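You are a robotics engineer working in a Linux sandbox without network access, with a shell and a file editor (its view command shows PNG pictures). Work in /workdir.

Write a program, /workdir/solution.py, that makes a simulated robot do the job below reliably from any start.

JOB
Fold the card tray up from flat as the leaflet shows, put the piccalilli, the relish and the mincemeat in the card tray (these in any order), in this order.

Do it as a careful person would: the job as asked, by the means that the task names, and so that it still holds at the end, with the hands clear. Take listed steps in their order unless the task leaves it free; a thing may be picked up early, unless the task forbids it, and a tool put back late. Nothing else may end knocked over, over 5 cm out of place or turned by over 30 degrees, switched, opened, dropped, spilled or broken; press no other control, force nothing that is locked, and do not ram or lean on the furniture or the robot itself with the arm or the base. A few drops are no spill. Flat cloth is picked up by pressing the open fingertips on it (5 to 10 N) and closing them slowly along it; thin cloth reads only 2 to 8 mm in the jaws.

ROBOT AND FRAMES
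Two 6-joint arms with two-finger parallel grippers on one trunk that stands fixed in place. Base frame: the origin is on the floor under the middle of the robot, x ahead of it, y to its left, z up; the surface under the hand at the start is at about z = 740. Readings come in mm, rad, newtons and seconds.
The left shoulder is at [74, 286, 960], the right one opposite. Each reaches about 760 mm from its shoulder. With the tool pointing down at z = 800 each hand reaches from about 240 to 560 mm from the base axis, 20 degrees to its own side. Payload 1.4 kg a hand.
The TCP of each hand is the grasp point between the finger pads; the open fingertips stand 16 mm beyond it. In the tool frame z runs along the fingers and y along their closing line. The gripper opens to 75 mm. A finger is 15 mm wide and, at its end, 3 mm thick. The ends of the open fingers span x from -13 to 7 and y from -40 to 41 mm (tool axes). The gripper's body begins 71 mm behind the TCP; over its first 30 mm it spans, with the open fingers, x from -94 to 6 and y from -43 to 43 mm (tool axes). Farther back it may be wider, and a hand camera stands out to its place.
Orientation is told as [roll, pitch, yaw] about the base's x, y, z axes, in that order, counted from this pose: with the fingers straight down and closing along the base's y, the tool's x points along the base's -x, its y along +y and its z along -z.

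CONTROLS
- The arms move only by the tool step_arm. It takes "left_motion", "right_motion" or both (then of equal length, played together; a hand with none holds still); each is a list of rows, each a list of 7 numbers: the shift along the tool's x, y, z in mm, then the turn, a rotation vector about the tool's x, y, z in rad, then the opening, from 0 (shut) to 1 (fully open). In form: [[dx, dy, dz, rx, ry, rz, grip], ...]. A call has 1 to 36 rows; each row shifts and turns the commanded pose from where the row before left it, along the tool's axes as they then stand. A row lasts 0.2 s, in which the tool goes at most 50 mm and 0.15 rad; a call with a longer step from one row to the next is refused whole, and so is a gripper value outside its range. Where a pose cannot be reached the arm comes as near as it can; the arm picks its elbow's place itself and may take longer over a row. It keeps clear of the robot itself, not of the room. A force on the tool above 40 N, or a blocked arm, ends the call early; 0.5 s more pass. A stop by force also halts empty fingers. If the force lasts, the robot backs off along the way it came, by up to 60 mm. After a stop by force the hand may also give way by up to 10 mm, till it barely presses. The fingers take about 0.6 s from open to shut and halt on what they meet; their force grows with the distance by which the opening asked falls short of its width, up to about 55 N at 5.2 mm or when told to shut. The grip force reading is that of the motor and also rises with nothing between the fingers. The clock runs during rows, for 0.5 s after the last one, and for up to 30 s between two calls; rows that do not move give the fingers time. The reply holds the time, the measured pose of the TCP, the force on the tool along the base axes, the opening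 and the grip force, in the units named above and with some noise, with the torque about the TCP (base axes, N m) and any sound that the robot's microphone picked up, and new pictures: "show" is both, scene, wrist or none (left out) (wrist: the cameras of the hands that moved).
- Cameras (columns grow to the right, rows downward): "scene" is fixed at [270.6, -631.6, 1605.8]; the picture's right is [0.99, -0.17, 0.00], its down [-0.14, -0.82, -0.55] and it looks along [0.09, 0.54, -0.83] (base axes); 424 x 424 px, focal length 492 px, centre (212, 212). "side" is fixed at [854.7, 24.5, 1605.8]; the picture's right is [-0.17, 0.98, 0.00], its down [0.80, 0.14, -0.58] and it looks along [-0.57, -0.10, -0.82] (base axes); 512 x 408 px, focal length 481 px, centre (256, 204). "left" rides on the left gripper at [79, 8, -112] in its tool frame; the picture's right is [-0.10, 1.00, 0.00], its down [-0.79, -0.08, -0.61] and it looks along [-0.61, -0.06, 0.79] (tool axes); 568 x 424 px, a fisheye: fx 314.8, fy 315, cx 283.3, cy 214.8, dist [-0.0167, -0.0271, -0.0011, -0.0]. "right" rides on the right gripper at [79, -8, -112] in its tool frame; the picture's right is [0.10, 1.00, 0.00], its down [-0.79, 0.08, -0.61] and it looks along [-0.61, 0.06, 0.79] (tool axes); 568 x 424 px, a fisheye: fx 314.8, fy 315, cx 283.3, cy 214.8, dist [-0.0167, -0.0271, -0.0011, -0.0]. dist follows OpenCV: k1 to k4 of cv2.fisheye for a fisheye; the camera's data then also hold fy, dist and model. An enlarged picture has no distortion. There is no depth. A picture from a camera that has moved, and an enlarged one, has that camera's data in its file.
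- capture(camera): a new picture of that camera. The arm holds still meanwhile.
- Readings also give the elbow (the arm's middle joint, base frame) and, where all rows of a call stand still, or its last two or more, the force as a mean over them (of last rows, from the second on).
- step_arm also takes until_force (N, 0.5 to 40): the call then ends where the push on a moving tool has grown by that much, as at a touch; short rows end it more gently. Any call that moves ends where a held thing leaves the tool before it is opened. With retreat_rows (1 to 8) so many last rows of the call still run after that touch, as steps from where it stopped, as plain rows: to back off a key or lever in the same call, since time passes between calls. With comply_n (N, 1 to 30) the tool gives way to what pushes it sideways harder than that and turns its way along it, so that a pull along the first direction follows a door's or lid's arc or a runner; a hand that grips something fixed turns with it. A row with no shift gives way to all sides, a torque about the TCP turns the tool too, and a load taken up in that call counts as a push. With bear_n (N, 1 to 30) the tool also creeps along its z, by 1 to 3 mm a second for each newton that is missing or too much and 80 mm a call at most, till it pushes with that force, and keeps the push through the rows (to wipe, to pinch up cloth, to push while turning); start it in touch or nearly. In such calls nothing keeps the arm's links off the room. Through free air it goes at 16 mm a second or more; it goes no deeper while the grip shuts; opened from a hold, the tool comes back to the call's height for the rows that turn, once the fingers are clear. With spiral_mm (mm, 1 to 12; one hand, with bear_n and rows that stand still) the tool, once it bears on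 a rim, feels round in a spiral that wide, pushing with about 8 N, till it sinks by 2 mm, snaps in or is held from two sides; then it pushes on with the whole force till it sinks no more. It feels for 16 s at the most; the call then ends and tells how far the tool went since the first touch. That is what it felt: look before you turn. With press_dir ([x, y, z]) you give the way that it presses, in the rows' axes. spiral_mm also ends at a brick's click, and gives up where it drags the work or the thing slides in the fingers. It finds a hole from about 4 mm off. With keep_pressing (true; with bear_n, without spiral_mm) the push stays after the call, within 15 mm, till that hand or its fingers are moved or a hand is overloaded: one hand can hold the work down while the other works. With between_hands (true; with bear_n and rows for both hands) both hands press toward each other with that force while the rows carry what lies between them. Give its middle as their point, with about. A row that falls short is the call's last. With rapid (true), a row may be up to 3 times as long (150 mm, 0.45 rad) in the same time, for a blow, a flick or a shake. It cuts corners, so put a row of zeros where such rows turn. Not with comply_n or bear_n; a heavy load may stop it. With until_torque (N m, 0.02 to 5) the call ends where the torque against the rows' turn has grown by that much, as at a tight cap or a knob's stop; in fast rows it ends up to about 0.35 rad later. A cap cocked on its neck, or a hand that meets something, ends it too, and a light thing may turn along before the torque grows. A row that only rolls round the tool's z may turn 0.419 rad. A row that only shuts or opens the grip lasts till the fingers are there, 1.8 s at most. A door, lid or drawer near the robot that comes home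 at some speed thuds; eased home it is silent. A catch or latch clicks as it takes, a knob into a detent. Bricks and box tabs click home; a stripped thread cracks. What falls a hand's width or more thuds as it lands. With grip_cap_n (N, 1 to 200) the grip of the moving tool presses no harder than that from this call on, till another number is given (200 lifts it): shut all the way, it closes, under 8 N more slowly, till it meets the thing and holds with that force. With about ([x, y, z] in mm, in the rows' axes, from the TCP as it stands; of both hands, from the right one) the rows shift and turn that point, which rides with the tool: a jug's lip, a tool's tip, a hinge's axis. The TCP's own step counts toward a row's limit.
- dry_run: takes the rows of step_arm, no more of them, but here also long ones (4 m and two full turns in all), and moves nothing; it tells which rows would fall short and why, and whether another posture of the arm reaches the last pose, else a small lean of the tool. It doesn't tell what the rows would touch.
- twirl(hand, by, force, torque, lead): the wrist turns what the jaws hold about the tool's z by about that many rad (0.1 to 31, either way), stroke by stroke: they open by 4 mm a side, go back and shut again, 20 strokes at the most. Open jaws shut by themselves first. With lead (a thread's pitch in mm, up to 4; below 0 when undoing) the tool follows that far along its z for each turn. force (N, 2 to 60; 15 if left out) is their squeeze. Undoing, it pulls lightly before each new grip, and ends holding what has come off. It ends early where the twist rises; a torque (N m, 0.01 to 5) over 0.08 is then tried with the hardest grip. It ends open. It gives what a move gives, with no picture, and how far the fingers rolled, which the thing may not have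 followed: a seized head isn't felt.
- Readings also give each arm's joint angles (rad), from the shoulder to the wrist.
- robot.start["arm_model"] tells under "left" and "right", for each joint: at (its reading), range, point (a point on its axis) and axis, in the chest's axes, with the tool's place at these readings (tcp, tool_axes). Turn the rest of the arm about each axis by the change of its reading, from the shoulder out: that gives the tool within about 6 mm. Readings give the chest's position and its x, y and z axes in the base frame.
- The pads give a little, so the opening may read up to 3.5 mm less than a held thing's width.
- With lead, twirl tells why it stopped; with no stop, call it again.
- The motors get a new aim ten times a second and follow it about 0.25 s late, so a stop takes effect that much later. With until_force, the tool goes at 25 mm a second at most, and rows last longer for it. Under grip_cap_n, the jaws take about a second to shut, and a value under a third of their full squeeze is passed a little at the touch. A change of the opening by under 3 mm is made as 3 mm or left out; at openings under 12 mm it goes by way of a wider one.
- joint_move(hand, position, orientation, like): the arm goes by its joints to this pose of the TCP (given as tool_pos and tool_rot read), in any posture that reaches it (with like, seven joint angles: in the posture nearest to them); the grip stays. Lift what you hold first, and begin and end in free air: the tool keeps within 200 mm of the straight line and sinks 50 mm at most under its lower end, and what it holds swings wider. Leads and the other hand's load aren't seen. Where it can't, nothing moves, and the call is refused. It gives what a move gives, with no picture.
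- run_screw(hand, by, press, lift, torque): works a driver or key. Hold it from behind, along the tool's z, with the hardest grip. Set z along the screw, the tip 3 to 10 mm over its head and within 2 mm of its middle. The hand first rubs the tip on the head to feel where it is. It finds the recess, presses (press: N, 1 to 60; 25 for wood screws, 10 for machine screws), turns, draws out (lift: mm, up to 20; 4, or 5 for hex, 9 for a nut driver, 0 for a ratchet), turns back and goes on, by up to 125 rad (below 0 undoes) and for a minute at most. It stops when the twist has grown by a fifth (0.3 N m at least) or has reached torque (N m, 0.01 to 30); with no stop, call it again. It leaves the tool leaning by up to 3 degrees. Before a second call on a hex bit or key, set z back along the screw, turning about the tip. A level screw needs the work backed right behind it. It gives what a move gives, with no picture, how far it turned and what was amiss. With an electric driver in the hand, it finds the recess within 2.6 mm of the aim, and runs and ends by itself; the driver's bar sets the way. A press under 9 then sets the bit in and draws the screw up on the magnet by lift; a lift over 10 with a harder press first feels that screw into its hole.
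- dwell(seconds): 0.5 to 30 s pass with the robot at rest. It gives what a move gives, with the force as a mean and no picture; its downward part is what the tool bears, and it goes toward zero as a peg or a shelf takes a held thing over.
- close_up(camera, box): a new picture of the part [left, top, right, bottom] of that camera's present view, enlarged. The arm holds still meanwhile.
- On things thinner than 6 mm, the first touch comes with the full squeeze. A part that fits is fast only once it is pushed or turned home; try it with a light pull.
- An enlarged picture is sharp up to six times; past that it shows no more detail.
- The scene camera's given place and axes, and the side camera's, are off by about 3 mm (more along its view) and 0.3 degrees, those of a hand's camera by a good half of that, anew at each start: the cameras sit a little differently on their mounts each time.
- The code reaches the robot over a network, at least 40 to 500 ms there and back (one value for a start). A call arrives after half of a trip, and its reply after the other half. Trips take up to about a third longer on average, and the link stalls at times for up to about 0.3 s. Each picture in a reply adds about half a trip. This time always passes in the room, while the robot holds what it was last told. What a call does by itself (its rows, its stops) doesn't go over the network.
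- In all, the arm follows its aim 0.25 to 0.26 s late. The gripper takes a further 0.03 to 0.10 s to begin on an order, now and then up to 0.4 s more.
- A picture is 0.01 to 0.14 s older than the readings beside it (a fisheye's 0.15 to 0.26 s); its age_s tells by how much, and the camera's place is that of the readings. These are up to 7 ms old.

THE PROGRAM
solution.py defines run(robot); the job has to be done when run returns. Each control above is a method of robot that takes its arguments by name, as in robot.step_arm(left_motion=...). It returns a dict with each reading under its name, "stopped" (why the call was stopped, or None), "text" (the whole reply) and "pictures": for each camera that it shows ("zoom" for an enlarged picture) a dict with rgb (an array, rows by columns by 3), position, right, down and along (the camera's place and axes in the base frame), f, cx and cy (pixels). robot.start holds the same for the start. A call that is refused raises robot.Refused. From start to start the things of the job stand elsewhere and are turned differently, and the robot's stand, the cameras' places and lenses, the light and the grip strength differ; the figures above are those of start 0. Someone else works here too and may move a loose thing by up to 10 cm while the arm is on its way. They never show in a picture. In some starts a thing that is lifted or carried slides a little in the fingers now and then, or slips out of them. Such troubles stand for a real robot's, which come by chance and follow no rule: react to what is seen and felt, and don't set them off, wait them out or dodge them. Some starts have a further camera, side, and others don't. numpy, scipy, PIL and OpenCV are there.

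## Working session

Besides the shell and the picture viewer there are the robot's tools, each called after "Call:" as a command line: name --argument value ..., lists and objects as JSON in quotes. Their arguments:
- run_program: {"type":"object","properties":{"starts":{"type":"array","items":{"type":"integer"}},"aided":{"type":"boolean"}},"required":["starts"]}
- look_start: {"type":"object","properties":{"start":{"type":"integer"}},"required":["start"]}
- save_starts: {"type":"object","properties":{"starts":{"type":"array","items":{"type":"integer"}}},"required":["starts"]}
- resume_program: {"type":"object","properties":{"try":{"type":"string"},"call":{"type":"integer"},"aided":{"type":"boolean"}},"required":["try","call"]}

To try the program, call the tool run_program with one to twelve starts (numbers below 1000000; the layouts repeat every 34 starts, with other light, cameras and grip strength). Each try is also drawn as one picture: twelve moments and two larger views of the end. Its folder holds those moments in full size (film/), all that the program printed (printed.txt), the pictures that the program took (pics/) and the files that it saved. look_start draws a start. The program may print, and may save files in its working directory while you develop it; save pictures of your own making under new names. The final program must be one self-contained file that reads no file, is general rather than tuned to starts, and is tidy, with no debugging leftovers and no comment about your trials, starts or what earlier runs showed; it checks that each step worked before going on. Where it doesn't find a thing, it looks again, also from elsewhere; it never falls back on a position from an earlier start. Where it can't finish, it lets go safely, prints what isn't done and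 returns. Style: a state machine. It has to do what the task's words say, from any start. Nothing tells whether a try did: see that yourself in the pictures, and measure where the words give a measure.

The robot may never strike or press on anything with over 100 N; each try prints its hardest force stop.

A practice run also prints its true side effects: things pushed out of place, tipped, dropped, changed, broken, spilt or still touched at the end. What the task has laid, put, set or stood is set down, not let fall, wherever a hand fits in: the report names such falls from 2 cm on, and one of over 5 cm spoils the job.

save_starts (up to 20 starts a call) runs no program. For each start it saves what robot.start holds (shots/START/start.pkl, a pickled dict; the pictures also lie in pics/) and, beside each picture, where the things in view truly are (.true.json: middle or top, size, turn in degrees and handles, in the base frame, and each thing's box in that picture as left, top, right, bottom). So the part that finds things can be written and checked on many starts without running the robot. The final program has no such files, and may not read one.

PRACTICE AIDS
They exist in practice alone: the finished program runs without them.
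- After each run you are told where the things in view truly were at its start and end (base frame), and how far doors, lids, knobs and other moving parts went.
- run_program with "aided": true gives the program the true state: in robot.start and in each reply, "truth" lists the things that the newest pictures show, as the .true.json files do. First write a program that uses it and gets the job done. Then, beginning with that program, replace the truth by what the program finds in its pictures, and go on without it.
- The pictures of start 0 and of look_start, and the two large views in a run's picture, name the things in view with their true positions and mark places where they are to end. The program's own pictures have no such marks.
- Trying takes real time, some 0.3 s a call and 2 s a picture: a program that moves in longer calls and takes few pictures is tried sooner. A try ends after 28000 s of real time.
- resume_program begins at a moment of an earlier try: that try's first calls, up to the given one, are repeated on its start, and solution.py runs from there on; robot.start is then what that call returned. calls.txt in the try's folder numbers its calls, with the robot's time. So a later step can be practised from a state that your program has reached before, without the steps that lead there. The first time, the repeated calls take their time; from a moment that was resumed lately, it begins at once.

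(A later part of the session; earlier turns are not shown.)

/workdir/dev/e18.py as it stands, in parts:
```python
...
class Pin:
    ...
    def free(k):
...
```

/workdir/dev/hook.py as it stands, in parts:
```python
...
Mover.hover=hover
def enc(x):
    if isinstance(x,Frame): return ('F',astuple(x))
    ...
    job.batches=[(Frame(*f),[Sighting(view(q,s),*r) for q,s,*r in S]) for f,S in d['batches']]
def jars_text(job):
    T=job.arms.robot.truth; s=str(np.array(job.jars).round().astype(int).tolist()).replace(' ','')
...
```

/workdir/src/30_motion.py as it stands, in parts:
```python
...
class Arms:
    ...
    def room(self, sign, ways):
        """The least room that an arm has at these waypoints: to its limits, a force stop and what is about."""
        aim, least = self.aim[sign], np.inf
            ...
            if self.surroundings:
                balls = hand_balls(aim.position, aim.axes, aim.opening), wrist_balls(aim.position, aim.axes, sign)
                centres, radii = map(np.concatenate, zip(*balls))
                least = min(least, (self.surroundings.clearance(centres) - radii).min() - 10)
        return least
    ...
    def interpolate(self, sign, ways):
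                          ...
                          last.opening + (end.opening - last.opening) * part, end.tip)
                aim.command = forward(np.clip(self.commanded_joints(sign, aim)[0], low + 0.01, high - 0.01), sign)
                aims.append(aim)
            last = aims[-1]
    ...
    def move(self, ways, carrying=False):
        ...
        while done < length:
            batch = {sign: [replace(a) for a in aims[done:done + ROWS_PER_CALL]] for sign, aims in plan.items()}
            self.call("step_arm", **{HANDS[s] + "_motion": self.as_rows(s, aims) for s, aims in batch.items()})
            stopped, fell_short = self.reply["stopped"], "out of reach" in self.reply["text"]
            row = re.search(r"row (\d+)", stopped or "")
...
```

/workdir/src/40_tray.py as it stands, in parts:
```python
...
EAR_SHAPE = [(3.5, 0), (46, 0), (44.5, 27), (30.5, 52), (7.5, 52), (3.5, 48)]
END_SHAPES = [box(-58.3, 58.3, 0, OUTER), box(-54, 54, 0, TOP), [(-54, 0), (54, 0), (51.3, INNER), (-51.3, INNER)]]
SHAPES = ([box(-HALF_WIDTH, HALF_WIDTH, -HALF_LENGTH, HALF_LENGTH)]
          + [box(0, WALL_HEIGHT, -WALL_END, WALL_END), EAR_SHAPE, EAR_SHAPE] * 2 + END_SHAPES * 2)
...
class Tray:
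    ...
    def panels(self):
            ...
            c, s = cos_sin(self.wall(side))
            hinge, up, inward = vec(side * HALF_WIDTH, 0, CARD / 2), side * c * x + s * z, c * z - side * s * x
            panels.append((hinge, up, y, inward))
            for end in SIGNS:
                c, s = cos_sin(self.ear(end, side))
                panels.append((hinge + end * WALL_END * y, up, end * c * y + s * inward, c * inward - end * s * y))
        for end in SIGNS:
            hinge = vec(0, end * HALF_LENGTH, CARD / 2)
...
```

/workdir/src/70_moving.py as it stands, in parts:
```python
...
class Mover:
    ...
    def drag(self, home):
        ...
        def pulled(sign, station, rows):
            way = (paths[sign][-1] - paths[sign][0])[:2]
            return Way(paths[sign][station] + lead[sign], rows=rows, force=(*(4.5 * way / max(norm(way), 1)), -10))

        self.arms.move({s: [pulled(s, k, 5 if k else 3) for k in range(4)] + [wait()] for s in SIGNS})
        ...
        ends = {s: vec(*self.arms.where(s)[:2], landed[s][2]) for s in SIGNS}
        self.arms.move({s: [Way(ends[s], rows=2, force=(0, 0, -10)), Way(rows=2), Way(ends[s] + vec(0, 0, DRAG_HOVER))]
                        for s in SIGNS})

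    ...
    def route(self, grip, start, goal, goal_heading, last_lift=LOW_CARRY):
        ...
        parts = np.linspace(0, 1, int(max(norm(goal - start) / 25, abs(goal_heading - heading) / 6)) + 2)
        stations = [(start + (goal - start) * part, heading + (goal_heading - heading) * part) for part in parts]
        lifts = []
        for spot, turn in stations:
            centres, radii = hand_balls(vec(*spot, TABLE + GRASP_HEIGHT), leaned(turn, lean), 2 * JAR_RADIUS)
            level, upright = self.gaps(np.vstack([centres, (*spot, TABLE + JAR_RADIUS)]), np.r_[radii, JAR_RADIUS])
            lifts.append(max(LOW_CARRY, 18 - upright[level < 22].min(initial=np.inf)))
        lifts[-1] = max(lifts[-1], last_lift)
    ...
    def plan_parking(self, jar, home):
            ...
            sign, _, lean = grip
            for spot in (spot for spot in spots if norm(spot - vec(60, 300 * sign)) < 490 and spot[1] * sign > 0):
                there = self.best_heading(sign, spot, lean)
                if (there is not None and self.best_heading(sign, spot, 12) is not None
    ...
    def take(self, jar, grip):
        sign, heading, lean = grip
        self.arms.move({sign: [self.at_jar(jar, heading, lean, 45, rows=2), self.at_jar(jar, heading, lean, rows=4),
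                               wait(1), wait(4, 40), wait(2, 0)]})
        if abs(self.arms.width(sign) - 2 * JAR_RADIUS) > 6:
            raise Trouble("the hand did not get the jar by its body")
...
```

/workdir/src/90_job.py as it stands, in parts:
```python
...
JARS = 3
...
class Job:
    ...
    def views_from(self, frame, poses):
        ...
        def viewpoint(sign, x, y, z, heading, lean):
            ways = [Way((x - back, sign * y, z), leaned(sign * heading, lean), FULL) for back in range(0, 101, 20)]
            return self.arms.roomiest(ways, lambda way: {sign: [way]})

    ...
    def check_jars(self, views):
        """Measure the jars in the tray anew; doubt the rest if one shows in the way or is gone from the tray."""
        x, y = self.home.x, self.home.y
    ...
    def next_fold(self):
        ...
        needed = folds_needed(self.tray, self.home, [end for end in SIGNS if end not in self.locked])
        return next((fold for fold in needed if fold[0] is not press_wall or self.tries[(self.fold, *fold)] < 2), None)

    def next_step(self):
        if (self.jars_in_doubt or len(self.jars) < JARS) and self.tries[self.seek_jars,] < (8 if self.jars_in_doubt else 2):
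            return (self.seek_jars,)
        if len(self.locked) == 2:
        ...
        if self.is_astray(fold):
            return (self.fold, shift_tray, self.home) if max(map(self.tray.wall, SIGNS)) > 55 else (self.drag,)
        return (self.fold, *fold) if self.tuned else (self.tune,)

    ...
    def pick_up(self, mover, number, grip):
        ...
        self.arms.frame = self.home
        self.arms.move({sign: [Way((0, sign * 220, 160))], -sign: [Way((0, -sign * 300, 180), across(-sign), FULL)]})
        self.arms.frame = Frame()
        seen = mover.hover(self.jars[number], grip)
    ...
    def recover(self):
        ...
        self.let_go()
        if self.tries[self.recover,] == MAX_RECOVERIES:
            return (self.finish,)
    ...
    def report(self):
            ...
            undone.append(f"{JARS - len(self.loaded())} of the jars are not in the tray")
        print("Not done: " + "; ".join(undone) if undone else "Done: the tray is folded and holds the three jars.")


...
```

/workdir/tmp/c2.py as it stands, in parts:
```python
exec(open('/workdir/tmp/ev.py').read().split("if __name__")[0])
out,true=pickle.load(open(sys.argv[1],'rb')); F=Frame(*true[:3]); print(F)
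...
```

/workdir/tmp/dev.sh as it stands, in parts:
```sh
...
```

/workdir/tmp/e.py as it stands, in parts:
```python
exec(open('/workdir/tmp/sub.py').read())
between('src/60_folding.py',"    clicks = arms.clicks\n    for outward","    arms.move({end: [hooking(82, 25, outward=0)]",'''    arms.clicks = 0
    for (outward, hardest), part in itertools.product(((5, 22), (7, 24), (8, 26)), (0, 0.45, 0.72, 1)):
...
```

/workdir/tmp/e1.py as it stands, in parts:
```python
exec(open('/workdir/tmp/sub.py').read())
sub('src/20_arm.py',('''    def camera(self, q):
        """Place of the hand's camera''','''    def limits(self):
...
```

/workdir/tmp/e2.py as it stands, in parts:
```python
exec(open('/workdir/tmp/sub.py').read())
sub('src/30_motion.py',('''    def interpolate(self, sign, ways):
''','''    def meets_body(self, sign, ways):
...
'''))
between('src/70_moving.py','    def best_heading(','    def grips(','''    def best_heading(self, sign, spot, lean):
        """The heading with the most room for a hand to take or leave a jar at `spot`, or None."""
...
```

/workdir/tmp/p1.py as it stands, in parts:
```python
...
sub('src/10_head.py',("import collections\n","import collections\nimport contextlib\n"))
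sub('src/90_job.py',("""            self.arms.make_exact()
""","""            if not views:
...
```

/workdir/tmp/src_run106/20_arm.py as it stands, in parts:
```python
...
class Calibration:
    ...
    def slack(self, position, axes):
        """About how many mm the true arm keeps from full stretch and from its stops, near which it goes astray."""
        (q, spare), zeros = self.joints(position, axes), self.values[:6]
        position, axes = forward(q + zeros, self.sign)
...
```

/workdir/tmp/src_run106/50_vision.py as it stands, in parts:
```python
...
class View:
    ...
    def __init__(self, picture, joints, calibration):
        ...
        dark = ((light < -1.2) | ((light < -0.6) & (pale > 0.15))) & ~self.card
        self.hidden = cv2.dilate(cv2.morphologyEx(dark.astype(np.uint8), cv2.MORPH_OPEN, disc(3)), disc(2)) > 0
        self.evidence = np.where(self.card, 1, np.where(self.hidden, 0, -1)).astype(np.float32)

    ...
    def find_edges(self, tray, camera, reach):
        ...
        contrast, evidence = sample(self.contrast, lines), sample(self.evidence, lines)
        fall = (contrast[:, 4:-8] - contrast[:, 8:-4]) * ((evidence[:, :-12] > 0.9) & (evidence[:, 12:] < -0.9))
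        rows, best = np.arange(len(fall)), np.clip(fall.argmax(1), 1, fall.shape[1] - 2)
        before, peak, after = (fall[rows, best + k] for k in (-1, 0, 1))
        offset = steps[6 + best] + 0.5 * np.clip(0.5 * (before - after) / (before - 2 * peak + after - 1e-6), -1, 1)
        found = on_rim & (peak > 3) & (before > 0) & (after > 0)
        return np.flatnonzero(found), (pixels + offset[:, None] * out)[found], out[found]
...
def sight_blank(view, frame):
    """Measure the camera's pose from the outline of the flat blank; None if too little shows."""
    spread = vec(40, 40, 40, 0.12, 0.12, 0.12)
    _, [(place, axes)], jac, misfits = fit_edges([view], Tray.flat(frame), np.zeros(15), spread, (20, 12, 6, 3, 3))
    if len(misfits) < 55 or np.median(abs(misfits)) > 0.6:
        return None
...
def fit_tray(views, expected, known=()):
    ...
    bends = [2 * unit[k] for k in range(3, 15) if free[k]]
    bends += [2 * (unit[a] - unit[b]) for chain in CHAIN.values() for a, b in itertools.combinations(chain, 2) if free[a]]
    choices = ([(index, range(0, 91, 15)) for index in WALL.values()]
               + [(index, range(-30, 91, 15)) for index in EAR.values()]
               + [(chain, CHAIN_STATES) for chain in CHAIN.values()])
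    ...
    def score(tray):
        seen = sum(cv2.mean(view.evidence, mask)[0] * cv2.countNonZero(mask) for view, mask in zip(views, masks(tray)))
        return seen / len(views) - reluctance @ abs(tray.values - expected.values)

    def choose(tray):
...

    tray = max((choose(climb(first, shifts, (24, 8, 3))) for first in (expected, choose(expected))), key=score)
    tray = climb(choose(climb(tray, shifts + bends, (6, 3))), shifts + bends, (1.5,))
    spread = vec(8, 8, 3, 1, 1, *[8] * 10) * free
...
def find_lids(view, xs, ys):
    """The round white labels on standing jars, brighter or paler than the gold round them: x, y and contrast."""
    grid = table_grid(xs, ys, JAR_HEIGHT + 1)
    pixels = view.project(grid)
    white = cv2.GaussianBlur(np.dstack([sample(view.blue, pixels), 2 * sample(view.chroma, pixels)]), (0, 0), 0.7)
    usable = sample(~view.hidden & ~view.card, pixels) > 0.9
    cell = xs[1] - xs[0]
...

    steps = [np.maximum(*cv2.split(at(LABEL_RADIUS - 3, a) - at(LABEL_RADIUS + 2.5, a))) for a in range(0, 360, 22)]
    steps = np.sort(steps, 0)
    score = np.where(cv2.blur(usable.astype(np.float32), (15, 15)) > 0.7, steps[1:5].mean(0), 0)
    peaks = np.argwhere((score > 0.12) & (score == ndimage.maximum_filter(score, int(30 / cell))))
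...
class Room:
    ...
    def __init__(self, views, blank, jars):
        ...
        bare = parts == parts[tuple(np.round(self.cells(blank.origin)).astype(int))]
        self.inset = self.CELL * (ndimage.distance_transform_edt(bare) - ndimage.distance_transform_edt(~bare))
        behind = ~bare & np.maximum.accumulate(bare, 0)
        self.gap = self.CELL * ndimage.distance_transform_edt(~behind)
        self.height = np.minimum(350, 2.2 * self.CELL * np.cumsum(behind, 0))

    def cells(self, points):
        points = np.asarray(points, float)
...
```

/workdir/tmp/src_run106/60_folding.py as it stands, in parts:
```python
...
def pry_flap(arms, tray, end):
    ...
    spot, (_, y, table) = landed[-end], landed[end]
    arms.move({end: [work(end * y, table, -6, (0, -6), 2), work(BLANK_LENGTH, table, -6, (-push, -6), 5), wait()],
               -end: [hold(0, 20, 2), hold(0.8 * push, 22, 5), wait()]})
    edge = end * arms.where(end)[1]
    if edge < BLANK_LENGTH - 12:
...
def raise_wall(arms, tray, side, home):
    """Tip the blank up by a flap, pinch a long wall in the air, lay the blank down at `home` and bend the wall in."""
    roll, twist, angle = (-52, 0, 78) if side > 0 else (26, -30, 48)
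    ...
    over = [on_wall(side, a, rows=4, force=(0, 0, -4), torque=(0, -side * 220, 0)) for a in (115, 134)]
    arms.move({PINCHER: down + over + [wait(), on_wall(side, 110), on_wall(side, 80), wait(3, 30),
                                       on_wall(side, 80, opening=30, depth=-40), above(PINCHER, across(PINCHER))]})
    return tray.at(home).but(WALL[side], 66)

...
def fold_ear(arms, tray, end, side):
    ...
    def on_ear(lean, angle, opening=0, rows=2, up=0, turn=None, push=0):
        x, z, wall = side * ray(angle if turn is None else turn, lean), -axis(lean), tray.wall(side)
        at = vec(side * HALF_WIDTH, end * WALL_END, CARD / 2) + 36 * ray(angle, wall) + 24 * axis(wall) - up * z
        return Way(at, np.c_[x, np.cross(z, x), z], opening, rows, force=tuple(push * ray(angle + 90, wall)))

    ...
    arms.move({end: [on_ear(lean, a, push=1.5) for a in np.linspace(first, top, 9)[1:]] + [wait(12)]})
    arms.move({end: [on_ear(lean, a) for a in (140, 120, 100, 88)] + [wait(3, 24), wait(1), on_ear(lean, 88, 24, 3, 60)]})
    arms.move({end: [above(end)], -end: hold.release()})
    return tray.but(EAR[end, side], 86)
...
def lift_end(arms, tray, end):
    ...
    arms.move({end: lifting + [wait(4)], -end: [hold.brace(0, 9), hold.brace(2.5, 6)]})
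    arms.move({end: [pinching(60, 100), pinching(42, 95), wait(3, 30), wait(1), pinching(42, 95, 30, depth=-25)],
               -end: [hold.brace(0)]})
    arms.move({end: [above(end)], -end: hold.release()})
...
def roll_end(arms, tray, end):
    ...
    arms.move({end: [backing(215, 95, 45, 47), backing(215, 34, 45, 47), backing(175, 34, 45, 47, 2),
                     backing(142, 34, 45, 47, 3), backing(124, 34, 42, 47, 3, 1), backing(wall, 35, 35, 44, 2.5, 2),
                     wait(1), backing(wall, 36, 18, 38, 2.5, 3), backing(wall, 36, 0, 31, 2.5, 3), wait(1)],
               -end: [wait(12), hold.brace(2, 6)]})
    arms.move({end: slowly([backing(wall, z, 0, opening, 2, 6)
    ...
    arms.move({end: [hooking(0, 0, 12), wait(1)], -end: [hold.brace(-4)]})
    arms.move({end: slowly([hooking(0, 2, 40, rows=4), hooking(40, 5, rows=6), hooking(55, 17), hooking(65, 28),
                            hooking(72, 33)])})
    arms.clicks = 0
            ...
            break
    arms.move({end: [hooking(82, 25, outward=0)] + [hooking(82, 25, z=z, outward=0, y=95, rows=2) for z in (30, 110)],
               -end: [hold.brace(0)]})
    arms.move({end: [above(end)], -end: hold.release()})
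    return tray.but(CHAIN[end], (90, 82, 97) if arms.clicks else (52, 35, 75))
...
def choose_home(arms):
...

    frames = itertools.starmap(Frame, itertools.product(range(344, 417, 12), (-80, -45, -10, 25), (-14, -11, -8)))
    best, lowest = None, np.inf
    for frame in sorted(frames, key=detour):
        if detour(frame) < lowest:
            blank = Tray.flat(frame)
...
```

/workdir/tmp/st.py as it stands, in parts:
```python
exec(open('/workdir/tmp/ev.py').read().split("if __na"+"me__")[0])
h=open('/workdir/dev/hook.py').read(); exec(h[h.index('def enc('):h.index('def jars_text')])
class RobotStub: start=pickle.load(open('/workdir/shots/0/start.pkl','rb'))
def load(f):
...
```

```bash
cd /workdir; cat src/*.py > tmp/before_wrap.py; python3 - <<'E'
exec(open('tmp/sub.py').read())
sub('src/20_arm.py',('''        """About how many mm the true arm keeps from full stretch and from its stops, near which it goes astray."""
''','''        """About how many mm the true arm keeps from full stretch and its stops, where it is inexact."""
'''))
sub('src/30_motion.py',
('''"""The least room that an arm has at these waypoints: to its limits, a force stop and what is about."""''','''"""The least room of an arm at these waypoints: to its limits, a force stop and what is about."""'''),
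('''                balls = hand_balls(aim.position, aim.axes, aim.opening), wrist_balls(aim.position, aim.axes, sign)
                centres, radii = map(np.concatenate, zip(*balls))
''','''                centres, radii = map(np.concatenate, zip(hand_balls(aim.position, aim.axes, aim.opening),
                                                         wrist_balls(aim.position, aim.axes, sign)))
'''),
('''                aim.command = forward(np.clip(self.commanded_joints(sign, aim)[0], low + 0.01, high - 0.01), sign)
''','''                q = np.clip(self.commanded_joints(sign, aim)[0], low + 0.01, high - 0.01)
                aim.command = forward(q, sign)
'''),
('''            batch = {sign: [replace(a) for a in aims[done:done + ROWS_PER_CALL]] for sign, aims in plan.items()}
            self.call("step_arm", **{HANDS[s] + "_motion": self.as_rows(s, aims) for s, aims in batch.items()})
''','''            batch = {s: [replace(a) for a in aims[done:done + ROWS_PER_CALL]] for s, aims in plan.items()}
            self.call("step_arm", **{HANDS[s] + "_motion": self.as_rows(s, batch[s]) for s in batch})
'''))
sub('src/40_tray.py',
('''box(-54, 54, 0, TOP), [(-54, 0)''','''box(-54, 54, 0, TOP),
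              [(-54, 0)'''),
('''            hinge, up, inward = vec(side * HALF_WIDTH, 0, CARD / 2), side * c * x + s * z, c * z - side * s * x
''','''            hinge = vec(side * HALF_WIDTH, 0, CARD / 2)
            up, inward = side * c * x + s * z, c * z - side * s * x
'''),
('''                panels.append((hinge + end * WALL_END * y, up, end * c * y + s * inward, c * inward - end * s * y))
''','''                root = hinge + end * WALL_END * y
                panels.append((root, up, end * c * y + s * inward, c * inward - end * s * y))
'''))
sub('src/50_vision.py',
('''        self.hidden = cv2.dilate(cv2.morphologyEx(dark.astype(np.uint8), cv2.MORPH_OPEN, disc(3)), disc(2)) > 0
''','''        dark = cv2.morphologyEx(dark.astype(np.uint8), cv2.MORPH_OPEN, disc(3))
        self.hidden = cv2.dilate(dark, disc(2)) > 0
'''),
('''        fall = (contrast[:, 4:-8] - contrast[:, 8:-4]) * ((evidence[:, :-12] > 0.9) & (evidence[:, 12:] < -0.9))
''','''        leaves_card = (evidence[:, :-12] > 0.9) & (evidence[:, 12:] < -0.9)
        fall = (contrast[:, 4:-8] - contrast[:, 8:-4]) * leaves_card
'''),
('''        offset = steps[6 + best] + 0.5 * np.clip(0.5 * (before - after) / (before - 2 * peak + after - 1e-6), -1, 1)
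''','''        vertex = 0.5 * (before - after) / (before - 2 * peak + after - 1e-6)
        offset = steps[6 + best] + 0.5 * np.clip(vertex, -1, 1)
'''),
('''    spread = vec(40, 40, 40, 0.12, 0.12, 0.12)
    _, [(place, axes)], jac, misfits = fit_edges([view], Tray.flat(frame), np.zeros(15), spread, (20, 12, 6, 3, 3))
''','''    spread, reaches = vec(40, 40, 40, 0.12, 0.12, 0.12), (20, 12, 6, 3, 3)
    _, [(place, axes)], jac, misfits = fit_edges([view], Tray.flat(frame), np.zeros(15), spread, reaches)
'''),
('''    bends += [2 * (unit[a] - unit[b]) for chain in CHAIN.values() for a, b in itertools.combinations(chain, 2) if free[a]]
''','''    bends += [2 * (unit[a] - unit[b])
              for chain in CHAIN.values() for a, b in itertools.combinations(chain, 2) if free[a]]
'''),
('''        seen = sum(cv2.mean(view.evidence, mask)[0] * cv2.countNonZero(mask) for view, mask in zip(views, masks(tray)))
''','''        seen = sum(cv2.mean(view.evidence, mask)[0] * cv2.countNonZero(mask)
                   for view, mask in zip(views, masks(tray)))
'''),
('''    tray = max((choose(climb(first, shifts, (24, 8, 3))) for first in (expected, choose(expected))), key=score)
''','''    guesses = [choose(climb(first, shifts, (24, 8, 3))) for first in (expected, choose(expected))]
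    tray = max(guesses, key=score)
'''),
('''"""The round white labels on standing jars, brighter or paler than the gold round them: x, y and contrast."""''','''"""The round white labels on standing jars, paler than the gold round them: x, y and contrast."""'''),
('''    white = cv2.GaussianBlur(np.dstack([sample(view.blue, pixels), 2 * sample(view.chroma, pixels)]), (0, 0), 0.7)
''','''    white = np.dstack([sample(view.blue, pixels), 2 * sample(view.chroma, pixels)])
    white = cv2.GaussianBlur(white, (0, 0), 0.7)
'''),
('''    steps = [np.maximum(*cv2.split(at(LABEL_RADIUS - 3, a) - at(LABEL_RADIUS + 2.5, a))) for a in range(0, 360, 22)]
    steps = np.sort(steps, 0)
''','''    steps = np.sort([np.maximum(*cv2.split(at(LABEL_RADIUS - 3, angle) - at(LABEL_RADIUS + 2.5, angle)))
                     for angle in range(0, 360, 22)], 0)
'''),
('''        self.inset = self.CELL * (ndimage.distance_transform_edt(bare) - ndimage.distance_transform_edt(~bare))
        behind = ~bare & np.maximum.accumulate(bare, 0)
        self.gap = self.CELL * ndimage.distance_transform_edt(~behind)
''','''        behind = ~bare & np.maximum.accumulate(bare, 0)
        depth = ndimage.distance_transform_edt
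        self.inset = self.CELL * (depth(bare) - depth(~bare))
        self.gap = self.CELL * depth(~behind)
'''))
sub('src/60_folding.py',
('''(0, -6), 2), work(BLANK_LENGTH, table, -6, (-push, -6), 5), wait()],
''','''(0, -6), 2),
                     work(BLANK_LENGTH, table, -6, (-push, -6), 5), wait()],
'''),
('''"""Tip the blank up by a flap, pinch a long wall in the air, lay the blank down at `home` and bend the wall in."""''','''"""Tip the blank up by a flap, pinch a long wall in the air, lay the blank at `home` and bend the wall."""'''),
('''    arms.move({PINCHER: down + over + [wait(), on_wall(side, 110), on_wall(side, 80), wait(3, 30),
                                       on_wall(side, 80, opening=30, depth=-40), above(PINCHER, across(PINCHER))]})
''','''    back = [wait(), on_wall(side, 110), on_wall(side, 80), wait(3, 30)]
    away = [on_wall(side, 80, opening=30, depth=-40), above(PINCHER, across(PINCHER))]
    arms.move({PINCHER: down + over + back + away})
'''),
('''        at = vec(side * HALF_WIDTH, end * WALL_END, CARD / 2) + 36 * ray(angle, wall) + 24 * axis(wall) - up * z
''','''        root = vec(side * HALF_WIDTH, end * WALL_END, CARD / 2)
        at = root + 36 * ray(angle, wall) + 24 * axis(wall) - up * z
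'''),
('''(140, 120, 100, 88)] + [wait(3, 24)''','''(140, 120, 100, 88)]
               + [wait(3, 24)'''),
('''wait(3, 30), wait(1), pinching(42, 95, 30, depth=-25)],''','''wait(3, 30), wait(1),
                     pinching(42, 95, 30, depth=-25)],'''),
('''backing(124, 34, 42, 47, 3, 1), backing(wall, 35, 35, 44, 2.5, 2),
                     wait(1), backing(wall, 36, 18, 38, 2.5, 3),''','''backing(124, 34, 42, 47, 3, 1),
                     backing(wall, 35, 35, 44, 2.5, 2), wait(1),
                     backing(wall, 36, 18, 38, 2.5, 3),'''),
('''hooking(55, 17), hooking(65, 28),
                            hooking(72, 33)])})''','''hooking(55, 17),
                            hooking(65, 28), hooking(72, 33)])})'''),
('''    arms.move({end: [hooking(82, 25, outward=0)] + [hooking(82, 25, z=z, outward=0, y=95, rows=2) for z in (30, 110)],
               -end: [hold.brace(0)]})
''','''    unhooking = [hooking(82, 25, z=z, outward=0, y=95, rows=2) for z in (30, 110)]
    arms.move({end: [hooking(82, 25, outward=0)] + unhooking, -end: [hold.brace(0)]})
'''),
('''    frames = itertools.starmap(Frame, itertools.product(range(344, 417, 12), (-80, -45, -10, 25), (-14, -11, -8)))
    best, lowest = None, np.inf
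    for frame in sorted(frames, key=detour):
''','''    poses = itertools.product(range(344, 417, 12), (-80, -45, -10, 25), (-14, -11, -8))
    best, lowest = None, np.inf
    for frame in sorted(itertools.starmap(Frame, poses), key=detour):
'''))
sub('src/70_moving.py',
('''            return Way(paths[sign][station] + lead[sign], rows=rows, force=(*(4.5 * way / max(norm(way), 1)), -10))
''','''            pull = 4.5 * way / max(norm(way), 1)
            return Way(paths[sign][station] + lead[sign], rows=rows, force=(*pull, -10))
'''),
('''Way(rows=2), Way(ends[s] + vec(0, 0, DRAG_HOVER))]
                        for s in SIGNS})''','''Way(rows=2),
                            Way(ends[s] + vec(0, 0, DRAG_HOVER))] for s in SIGNS})'''),
('''        stations = [(start + (goal - start) * part, heading + (goal_heading - heading) * part) for part in parts]
''','''        stations = [(start + (goal - start) * t, heading + (goal_heading - heading) * t) for t in parts]
'''),
('''            level, upright = self.gaps(np.vstack([centres, (*spot, TABLE + JAR_RADIUS)]), np.r_[radii, JAR_RADIUS])
''','''            foot = (*spot, TABLE + JAR_RADIUS)
            level, upright = self.gaps(np.vstack([centres, foot]), np.r_[radii, JAR_RADIUS])
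'''),
('''            for spot in (spot for spot in spots if norm(spot - vec(60, 300 * sign)) < 490 and spot[1] * sign > 0):
''','''            for spot in (s for s in spots if norm(s - vec(60, 300 * sign)) < 490 and s[1] * sign > 0):
'''),
('''        self.arms.move({sign: [self.at_jar(jar, heading, lean, 45, rows=2), self.at_jar(jar, heading, lean, rows=4),
                               wait(1), wait(4, 40), wait(2, 0)]})
''','''        down = [self.at_jar(jar, heading, lean, 45, rows=2), self.at_jar(jar, heading, lean, rows=4)]
        self.arms.move({sign: down + [wait(1), wait(4, 40), wait(2, 0)]})
'''))
sub('src/90_job.py',
('''            ways = [Way((x - back, sign * y, z), leaned(sign * heading, lean), FULL) for back in range(0, 101, 20)]
''','''            axes = leaned(sign * heading, lean)
            ways = [Way((x - back, sign * y, z), axes, FULL) for back in range(0, 101, 20)]
'''),
('''"""Measure the jars in the tray anew; doubt the rest if one shows in the way or is gone from the tray."""''','''"""Measure the jars in the tray anew; doubt them all if one of these is gone or one is in the way."""'''),
('''        return next((fold for fold in needed if fold[0] is not press_wall or self.tries[(self.fold, *fold)] < 2), None)
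''','''        return next((f for f in needed if f[0] is not press_wall or self.tries[(self.fold, *f)] < 2), None)
'''),
('''        if (self.jars_in_doubt or len(self.jars) < JARS) and self.tries[self.seek_jars,] < (8 if self.jars_in_doubt else 2):
''','''        searches = self.tries[(self.seek_jars,)]
        if (self.jars_in_doubt and searches < MAX_TRIES) or (len(self.jars) < JARS and searches < 2):
'''),
('''            return (self.fold, shift_tray, self.home) if max(map(self.tray.wall, SIGNS)) > 55 else (self.drag,)
''','''            has_wall = max(map(self.tray.wall, SIGNS)) > 55
            return (self.fold, shift_tray, self.home) if has_wall else (self.drag,)
'''),
('''Way((0, sign * 220, 160))], -sign: [Way''','''Way((0, sign * 220, 160))],
                        -sign: [Way'''),
('''        print("Not done: " + "; ".join(undone) if undone else "Done: the tray is folded and holds the three jars.")
''','''        if undone:
            print("Not done: " + "; ".join(undone))
        else:
            print("Done: the tray is folded and holds the three jars.")
'''),
("self.tries[self.recover,] ==","self.tries[(self.recover,)] =="))
E
tmp/build.sh; awk 'length>110 {print FILENAME":"FNR": "$0}' src/*.py | cut -c1-175; ls runs/103_start36 | head -30; head -c 1200 tmp/ev.py
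```

```text
calls.txt
film
film.png
hover024.pkl
hover038.pkl
hover052.pkl
hover388.pkl
hover412.pkl
hover436.pkl
log.txt
look067.pkl
look082.pkl
look102.pkl
look119.pkl
look129.pkl
look142.pkl
look152.pkl
look166.pkl
look179.pkl
look190.pkl
look204.pkl
look217.pkl
look233.pkl
look249.pkl
look265.pkl
look281.pkl
look297.pkl
look321.pkl
look334.pkl
look350.pkl
import sys,pickle,zlib,glob,re,os
src=''.join(open(f).read() for f in sorted(glob.glob('/workdir/src/*.py')))
exec(src)
for f in os.environ.get('X','').split(): exec(open(f).read())
np.set_printoptions(precision=1,suppress=True,linewidth=200)
def looks(pat):
    for d in sorted(glob.glob('/workdir/runs/'+pat)):
        steps=[(int(m[1]),m[2]) for m in re.finditer(r'^@(\d+) t\d+ (.*)',open(d+'/log.txt').read(),re.M)]
        for f in sorted(glob.glob(d+'/look*.pkl')):
            n=int(f[-7:-4]); lab=[s for k,s in steps if k<n]
            yield f,(lab[-1] if lab else '')
def get(f):
    raw,exp,true,fit=pickle.load(open(f,'rb')); V=[]
    for p,q,s,vals,lift in raw:
        p=dict(p); p['rgb']=cv2.imdecode(p['rgb'],1); v=View(p,q,Calibration(s,vals,lift)); v.rgb=p['rgb']; V.append(v)
    return V,exp,true,fit
if __name__=='__main__':
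    res=collections.defaultdict(list)
    for pat in ('087*','093*'):
      for f,lab in looks(pat):
        raw,exp,true,fit=pickle.load(open(f,'rb'))
        if true is not None and len(raw)==4: res[lab.split()[0]].append(fit-true)
    for k,v in res.items():
        v=np.array(v); print('%-12s'%k,len(v),'mean',np.nanmean(v[:,:5],0),'sd',np.nanstd(v[
```

```bash
cd /workdir; cat > tmp/eq.py <<'E'
import sys,pickle,zlib,hashlib
exec(open(sys.argv[1]).read())
h=open('/workdir/dev/hook.py').read(); exec(h[h.index('def enc('):h.index('def jars_text')])
class RobotStub: start=pickle.load(open('/workdir/shots/0/start.pkl','rb'))
e=open('/workdir/tmp/ev.py').read(); exec(e[e.index('def get('):e.index("if __na")])
def H(x): return hashlib.md5(np.round(np.asarray(x,float),5).tobytes()).hexdigest()[:6]
out=[]
for n in ('067','217','350'):
    V,exp,true,fit=get('/workdir/runs/103_start36/look%s.pkl'%n); t,sh=fit_tray(V,Tray(exp)); out.append(H(np.r_[t.values,sh]))
    out.append(H(find_jars(V,np.arange(170,780,1.5),np.arange(-620,620,1.5))))
    if n=='067':
        s=sight_blank(V[0],t.frame); out.append(H(s.place)); R=Room(V,t.frame,[]); out.append(H(R.inset+R.gap))
import glob
n,name,a,d,A=pickle.loads(zlib.decompress(open(sorted(glob.glob('/workdir/runs/103_start36/state*.pkl'))[-2],'rb').read())); job=Job(RobotStub); restore(job,d,A)
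class Reh(Rehearsal):
    def move(self,ways,carrying=False):
        for s,p in ways.items():
            try: L.extend(np.ravel(self.as_rows(s,self.interpolate(s,p))))
            except Trouble: L.append(-1)
            L.append(self.room(s,p))
            for w in p:
                a=self.aim[s]=self.resolve(w,self.aim[s]); a.command=forward(self.commanded_joints(s,a)[0],s)
r=Reh(job.arms,job.home)
for s in SIGNS: r.aim[s].command=forward(r.commanded_joints(s,r.aim[s])[0],s)
tray=Tray.flat(job.home); L=[]
for step,*a in list(folds_needed(tray,job.home))+[(shift_tray,job.home)]: tray=step(r,tray,*a)
out+=[len(L),H(L),astuple(choose_home(job.arms))]
Arms.meets_body=lambda *a:False
m=job.mover_for(job.loose()[0]); g,sp,hd=m.plan_loading(job.jars[job.loose()[0]],job.free_slots()); out.append(H([w.at for w in m.route(g,job.jars[job.loose()[0]],sp,hd,68)]))
print(out)
E
python3 tmp/eq.py tmp/before_wrap.py; python3 tmp/eq.py solution.py; tmp/dev.sh "most=3"
```

```text
['afc328', '9e17aa', 'ad9688', '6c754d', 'b76454', '239bcd', 'dd6705', '124971', 14696, '7ba3d3', (392, -10, -11), 'f101b0']
['afc328', '9e17aa', 'ad9688', '6c754d', 'b76454', '239bcd', 'dd6705', '124971', 14696, '7ba3d3', (392, -10, -11), 'f101b0']
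```

Call:
run_program --starts '[111,112,113,114,115,116,117,118,119,120,121,122]'

```text
start 111: the program ran to its end; ended at 1089 s after 476 calls; force stops 0; side effects: none; picture: runs/107_start111/film.png
truly, at the start (base frame, mm): card tray middle [369.0, 62.0, 741.0], turned -127.0 degrees; piccalilli middle [257.0, 307.0, 775.0], turned 31.0 degrees; card tray inside top [372.0, 60.0, 743.0], turned -127.0 degrees; relish middle [551.0, -177.0, 775.0], turned -159.0 degrees; mincemeat middle [238.0, -311.0, 775.0], turned 180.0 degrees; card tray front wall middle [305.0, 111.0, 741.0], turned to -0.0 degrees (shut 90.0, open 0.0); card tray right back ear middle [350.0, -93.0, 741.0], turned to -0.0 degrees (shut 90.0, open 0.0); card tray right wall top middle [269.0, -69.0, 741.0], turned to -0.0 degrees (shut 90.0, open 0.0); card tray right inner wall middle [253.0, -90.0, 741.0], turned to -0.0 degrees (shut 90.0, open 0.0); card tray right outer wall middle [286.0, -47.0, 741.0], turned to 0.0 degrees (shut 90.0, open 0.0); card tray left front ear middle [388.0, 217.0, 741.0], turned to -0.0 degrees (shut 90.0, open 0.0); card tray right front ear middle [224.0, 3.0, 741.0], turned to 0.0 degrees (shut 90.0, open 0.0); card tray left outer wall middle [453.0, 171.0, 741.0], turned to 0.0 degrees (shut 90.0, open 0.0); card tray back wall middle [433.0, 13.0, 741.0], turned to -0.0 degrees (shut 90.0, open 0.0); card tray left wall top middle [469.0, 193.0, 741.0], turned to -0.0 degrees (shut 90.0, open 0.0); card tray left inner wall middle [485.0, 214.0, 741.0], turned to -0.0 degrees (shut 90.0, open 0.0)
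truly, at the end (base frame, mm): card tray middle [386.0, -7.0, 741.0], turned -101.0 degrees; piccalilli middle [399.0, 53.0, 778.0], turned -26.0 degrees; card tray inside top [390.0, -8.0, 743.0], turned -101.0 degrees; relish middle [373.0, -69.0, 778.0], turned -126.0 degrees; mincemeat middle [387.0, -8.0, 778.0], turned -138.0 degrees; card tray right wall top middle [365.0, -115.0, 790.0], turned to 87.0 degrees (shut 90.0, open 0.0); card tray left wall top middle [408.0, 101.0, 790.0], turned to 87.4 degrees (shut 90.0, open 0.0); card tray right outer wall middle [364.0, -118.0, 766.0], turned to 89.4 degrees (shut 90.0, open 0.0); card tray left outer wall middle [408.0, 105.0, 766.0], turned to 89.4 degrees (shut 90.0, open 0.0); card tray right inner wall middle [366.0, -111.0, 766.0], turned to 92.2 degrees (shut 90.0, open 0.0); card tray right back ear middle [397.0, -121.0, 764.0], turned to 89.5 degrees (shut 90.0, open 0.0); card tray left inner wall middle [407.0, 98.0, 766.0], turned to 91.7 degrees (shut 90.0, open 0.0); card tray left back ear middle [439.0, 95.0, 764.0], turned to 89.5 degrees (shut 90.0, open 0.0); card tray right front ear middle [334.0, -109.0, 764.0], turned to 89.5 degrees (shut 90.0, open 0.0); card tray left front ear middle [376.0, 107.0, 764.0], turned to 89.5 degrees (shut 90.0, open 0.0); card tray back wall middle [442.0, -18.0, 766.0], turned to 89.4 degrees (shut 90.0, open 0.0)
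truly, parts that move: card tray front wall turns from 90 (shut) to 0 (open) degrees: -0 at the start, -0 to 141.1 on the way, 89.4 at the end; card tray right back ear turns from 90 (shut) to 0 (open) degrees: -0 at the start, -9.8 to 142.6 on the way, 89.5 at the end; card tray right wall top turns from 90 (shut) to 0 (open) degrees: -0 at the start, -1.6 to 88.5 on the way, 87 at the end; card tray right inner wall turns from 90 (shut) to 0 (open) degrees: -0 at the start, -0 to 133.9 on the way, 92.2 at the end; card tray right outer wall turns from 90 (shut) to 0 (open) degrees: 0 at the start, -0.3 to 90.7 on the way, 89.4 at the end; card tray left front ear turns from 90 (shut) to 0 (open) degrees: -0 at the start, -13.8 to 163.4 on the way, 89.5 at the end; card tray right front ear turns from 90 (shut) to 0 (open) degrees: 0 at the start, -13.8 to 163.3 on the way, 89.5 at the end; card tray left outer wall turns from 90 (shut) to 0 (open) degrees: 0 at the start, -0.2 to 90.9 on the way, 89.4 at the end

start 112: the program ran to its end; ended at 1105 s after 486 calls; force stops 0; side effects: none; picture: runs/107_start112/film.png
truly, at the start (base frame, mm): card tray middle [447.0, 20.0, 741.0], turned -54.0 degrees; piccalilli middle [243.0, 166.0, 775.0], turned 4.0 degrees; card tray inside top [451.0, 22.0, 743.0], turned -54.0 degrees; relish middle [286.0, -263.0, 775.0], turned 73.0 degrees; mincemeat middle [443.0, -343.0, 775.0], turned -49.0 degrees; card tray left front ear middle [304.0, 81.0, 741.0], turned to -0.0 degrees (shut 90.0, open 0.0); card tray left outer wall middle [366.0, 131.0, 741.0], turned to 0.0 degrees (shut 90.0, open 0.0); card tray left wall top middle [350.0, 153.0, 741.0], turned to -0.0 degrees (shut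 90.0, open 0.0); card tray left inner wall middle [334.0, 174.0, 741.0], turned to -0.0 degrees (shut 90.0, open 0.0); card tray front wall middle [382.0, -28.0, 741.0], turned to -0.0 degrees (shut 90.0, open 0.0); card tray right front ear middle [463.0, -135.0, 741.0], turned to 0.0 degrees (shut 90.0, open 0.0); card tray left back ear middle [432.0, 175.0, 741.0], turned to 0.0 degrees (shut 90.0, open 0.0); card tray right outer wall middle [529.0, -91.0, 741.0], turned to 0.0 degrees (shut 90.0, open 0.0); card tray back wall middle [512.0, 68.0, 741.0], turned to -0.0 degrees (shut 90.0, open 0.0); card tray right wall top middle [545.0, -113.0, 741.0], turned to -0.0 degrees (shut 90.0, open 0.0); card tray right inner wall middle [561.0, -134.0, 741.0], turned to -0.0 degrees (shut 90.0, open 0.0)
truly, at the end (base frame, mm): card tray middle [390.0, -12.0, 741.0], turned -100.0 degrees; piccalilli middle [402.0, 53.0, 778.0], turned -52.0 degrees; card tray inside top [394.0, -13.0, 743.0], turned -100.0 degrees; relish middle [391.0, -12.0, 778.0], turned 108.0 degrees; mincemeat middle [379.0, -73.0, 778.0], turned -14.0 degrees; card tray right wall top middle [371.0, -121.0, 790.0], turned to 86.9 degrees (shut 90.0, open 0.0); card tray left wall top middle [409.0, 97.0, 790.0], turned to 87.7 degrees (shut 90.0, open 0.0); card tray right outer wall middle [370.0, -124.0, 766.0], turned to 89.4 degrees (shut 90.0, open 0.0); card tray left outer wall middle [409.0, 100.0, 766.0], turned to 89.4 degrees (shut 90.0, open 0.0); card tray right inner wall middle [371.0, -117.0, 766.0], turned to 92.3 degrees (shut 90.0, open 0.0); card tray right back ear middle [402.0, -126.0, 764.0], turned to 89.5 degrees (shut 90.0, open 0.0); card tray left back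 ear middle [441.0, 91.0, 764.0], turned to 89.5 degrees (shut 90.0, open 0.0); card tray left inner wall middle [408.0, 93.0, 766.0], turned to 91.4 degrees (shut 90.0, open 0.0); card tray left front ear middle [377.0, 102.0, 764.0], turned to 89.5 degrees (shut 90.0, open 0.0); card tray back wall middle [446.0, -22.0, 766.0], turned to 89.4 degrees (shut 90.0, open 0.0); card tray front wall middle [334.0, -2.0, 766.0], turned to 89.4 degrees (shut 90.0, open 0.0)
truly, parts that move: card tray left front ear turns from 90 (shut) to 0 (open) degrees: -0 at the start, -19.4 to 163.1 on the way, 89.5 at the end; card tray left outer wall turns from 90 (shut) to 0 (open) degrees: 0 at the start, -1.2 to 90.6 on the way, 89.4 at the end; card tray left wall top turns from 90 (shut) to 0 (open) degrees: -0 at the start, -0.3 to 89.3 on the way, 87.7 at the end; card tray left inner wall turns from 90 (shut) to 0 (open) degrees: -0 at the start, -0 to 123.2 on the way, 91.4 at the end; card tray front wall turns from 90 (shut) to 0 (open) degrees: -0 at the start, -0 to 143 on the way, 89.4 at the end; card tray right front ear turns from 90 (shut) to 0 (open) degrees: 0 at the start, -19.4 to 164 on the way, 89.5 at the end; card tray left back ear turns from 90 (shut) to 0 (open) degrees: 0 at the start, -16.2 to 141.7 on the way, 89.5 at the end; card tray right outer wall turns from 90 (shut) to 0 (open) degrees: 0 at the start, -0.2 to 90.7 on the way, 89.4 at the end

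start 113: the program ran to its end; ended at 1060 s after 473 calls; force stops 0; side effects: none; picture: runs/107_start113/film.png
truly, at the start (base frame, mm): card tray middle [463.0, 48.0, 741.0], turned 119.0 degrees; piccalilli middle [284.0, 295.0, 775.0], turned 19.0 degrees; card tray inside top [460.0, 46.0, 743.0], turned 119.0 degrees; relish middle [431.0, -182.0, 775.0], turned -33.0 degrees; mincemeat middle [298.0, 12.0, 775.0], turned 35.0 degrees; card tray right wall top middle [385.0, 193.0, 741.0], turned to -0.0 degrees (shut 90.0, open 0.0); card tray right inner wall middle [372.0, 217.0, 741.0], turned to -0.0 degrees (shut 90.0, open 0.0); card tray right outer wall middle [398.0, 169.0, 741.0], turned to 0.0 degrees (shut 90.0, open 0.0); card tray right back ear middle [330.0, 128.0, 741.0], turned to -0.0 degrees (shut 90.0, open 0.0); card tray back wall middle [392.0, 10.0, 741.0], turned to -0.0 degrees (shut 90.0, open 0.0); card tray right front ear middle [469.0, 204.0, 741.0], turned to 0.0 degrees (shut 90.0, open 0.0); card tray left back ear middle [458.0, -108.0, 741.0], turned to 0.0 degrees (shut 90.0, open 0.0); card tray left outer wall middle [529.0, -73.0, 741.0], turned to 0.0 degrees (shut 90.0, open 0.0); card tray front wall middle [534.0, 87.0, 741.0], turned to -0.0 degrees (shut 90.0, open 0.0); card tray left wall top middle [542.0, -97.0, 741.0], turned to -0.0 degrees (shut 90.0, open 0.0); card tray left inner wall middle [555.0, -120.0, 741.0], turned to -0.0 degrees (shut 90.0, open 0.0)
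truly, at the end (base frame, mm): card tray middle [393.0, -16.0, 741.0], turned 80.0 degrees; piccalilli middle [394.0, -15.0, 778.0], turned 69.0 degrees; card tray inside top [389.0, -15.0, 743.0], turned 80.0 degrees; relish middle [384.0, -77.0, 778.0], turned 31.0 degrees; mincemeat middle [404.0, 45.0, 778.0], turned -43.0 degrees; card tray left wall top middle [375.0, -124.0, 790.0], turned to 87.7 degrees (shut 90.0, open 0.0); card tray right wall top middle [412.0, 93.0, 790.0], turned to 86.8 degrees (shut 90.0, open 0.0); card tray left outer wall middle [374.0, -128.0, 766.0], turned to 89.4 degrees (shut 90.0, open 0.0); card tray left inner wall middle [376.0, -121.0, 766.0], turned to 91.5 degrees (shut 90.0, open 0.0); card tray left front ear middle [407.0, -130.0, 764.0], turned to 89.5 degrees (shut 90.0, open 0.0); card tray left back ear middle [343.0, -119.0, 764.0], turned to 89.5 degrees (shut 90.0, open 0.0); card tray right outer wall middle [412.0, 96.0, 766.0], turned to 89.4 degrees (shut 90.0, open 0.0); card tray right inner wall middle [411.0, 89.0, 766.0], turned to 92.3 degrees (shut 90.0, open 0.0); card tray right front ear middle [444.0, 87.0, 764.0], turned to 89.5 degrees (shut 90.0, open 0.0); card tray right back ear middle [380.0, 98.0, 764.0], turned to 89.5 degrees (shut 90.0, open 0.0); card tray front wall middle [449.0, -25.0, 766.0], turned to 89.4 degrees (shut 90.0, open 0.0)
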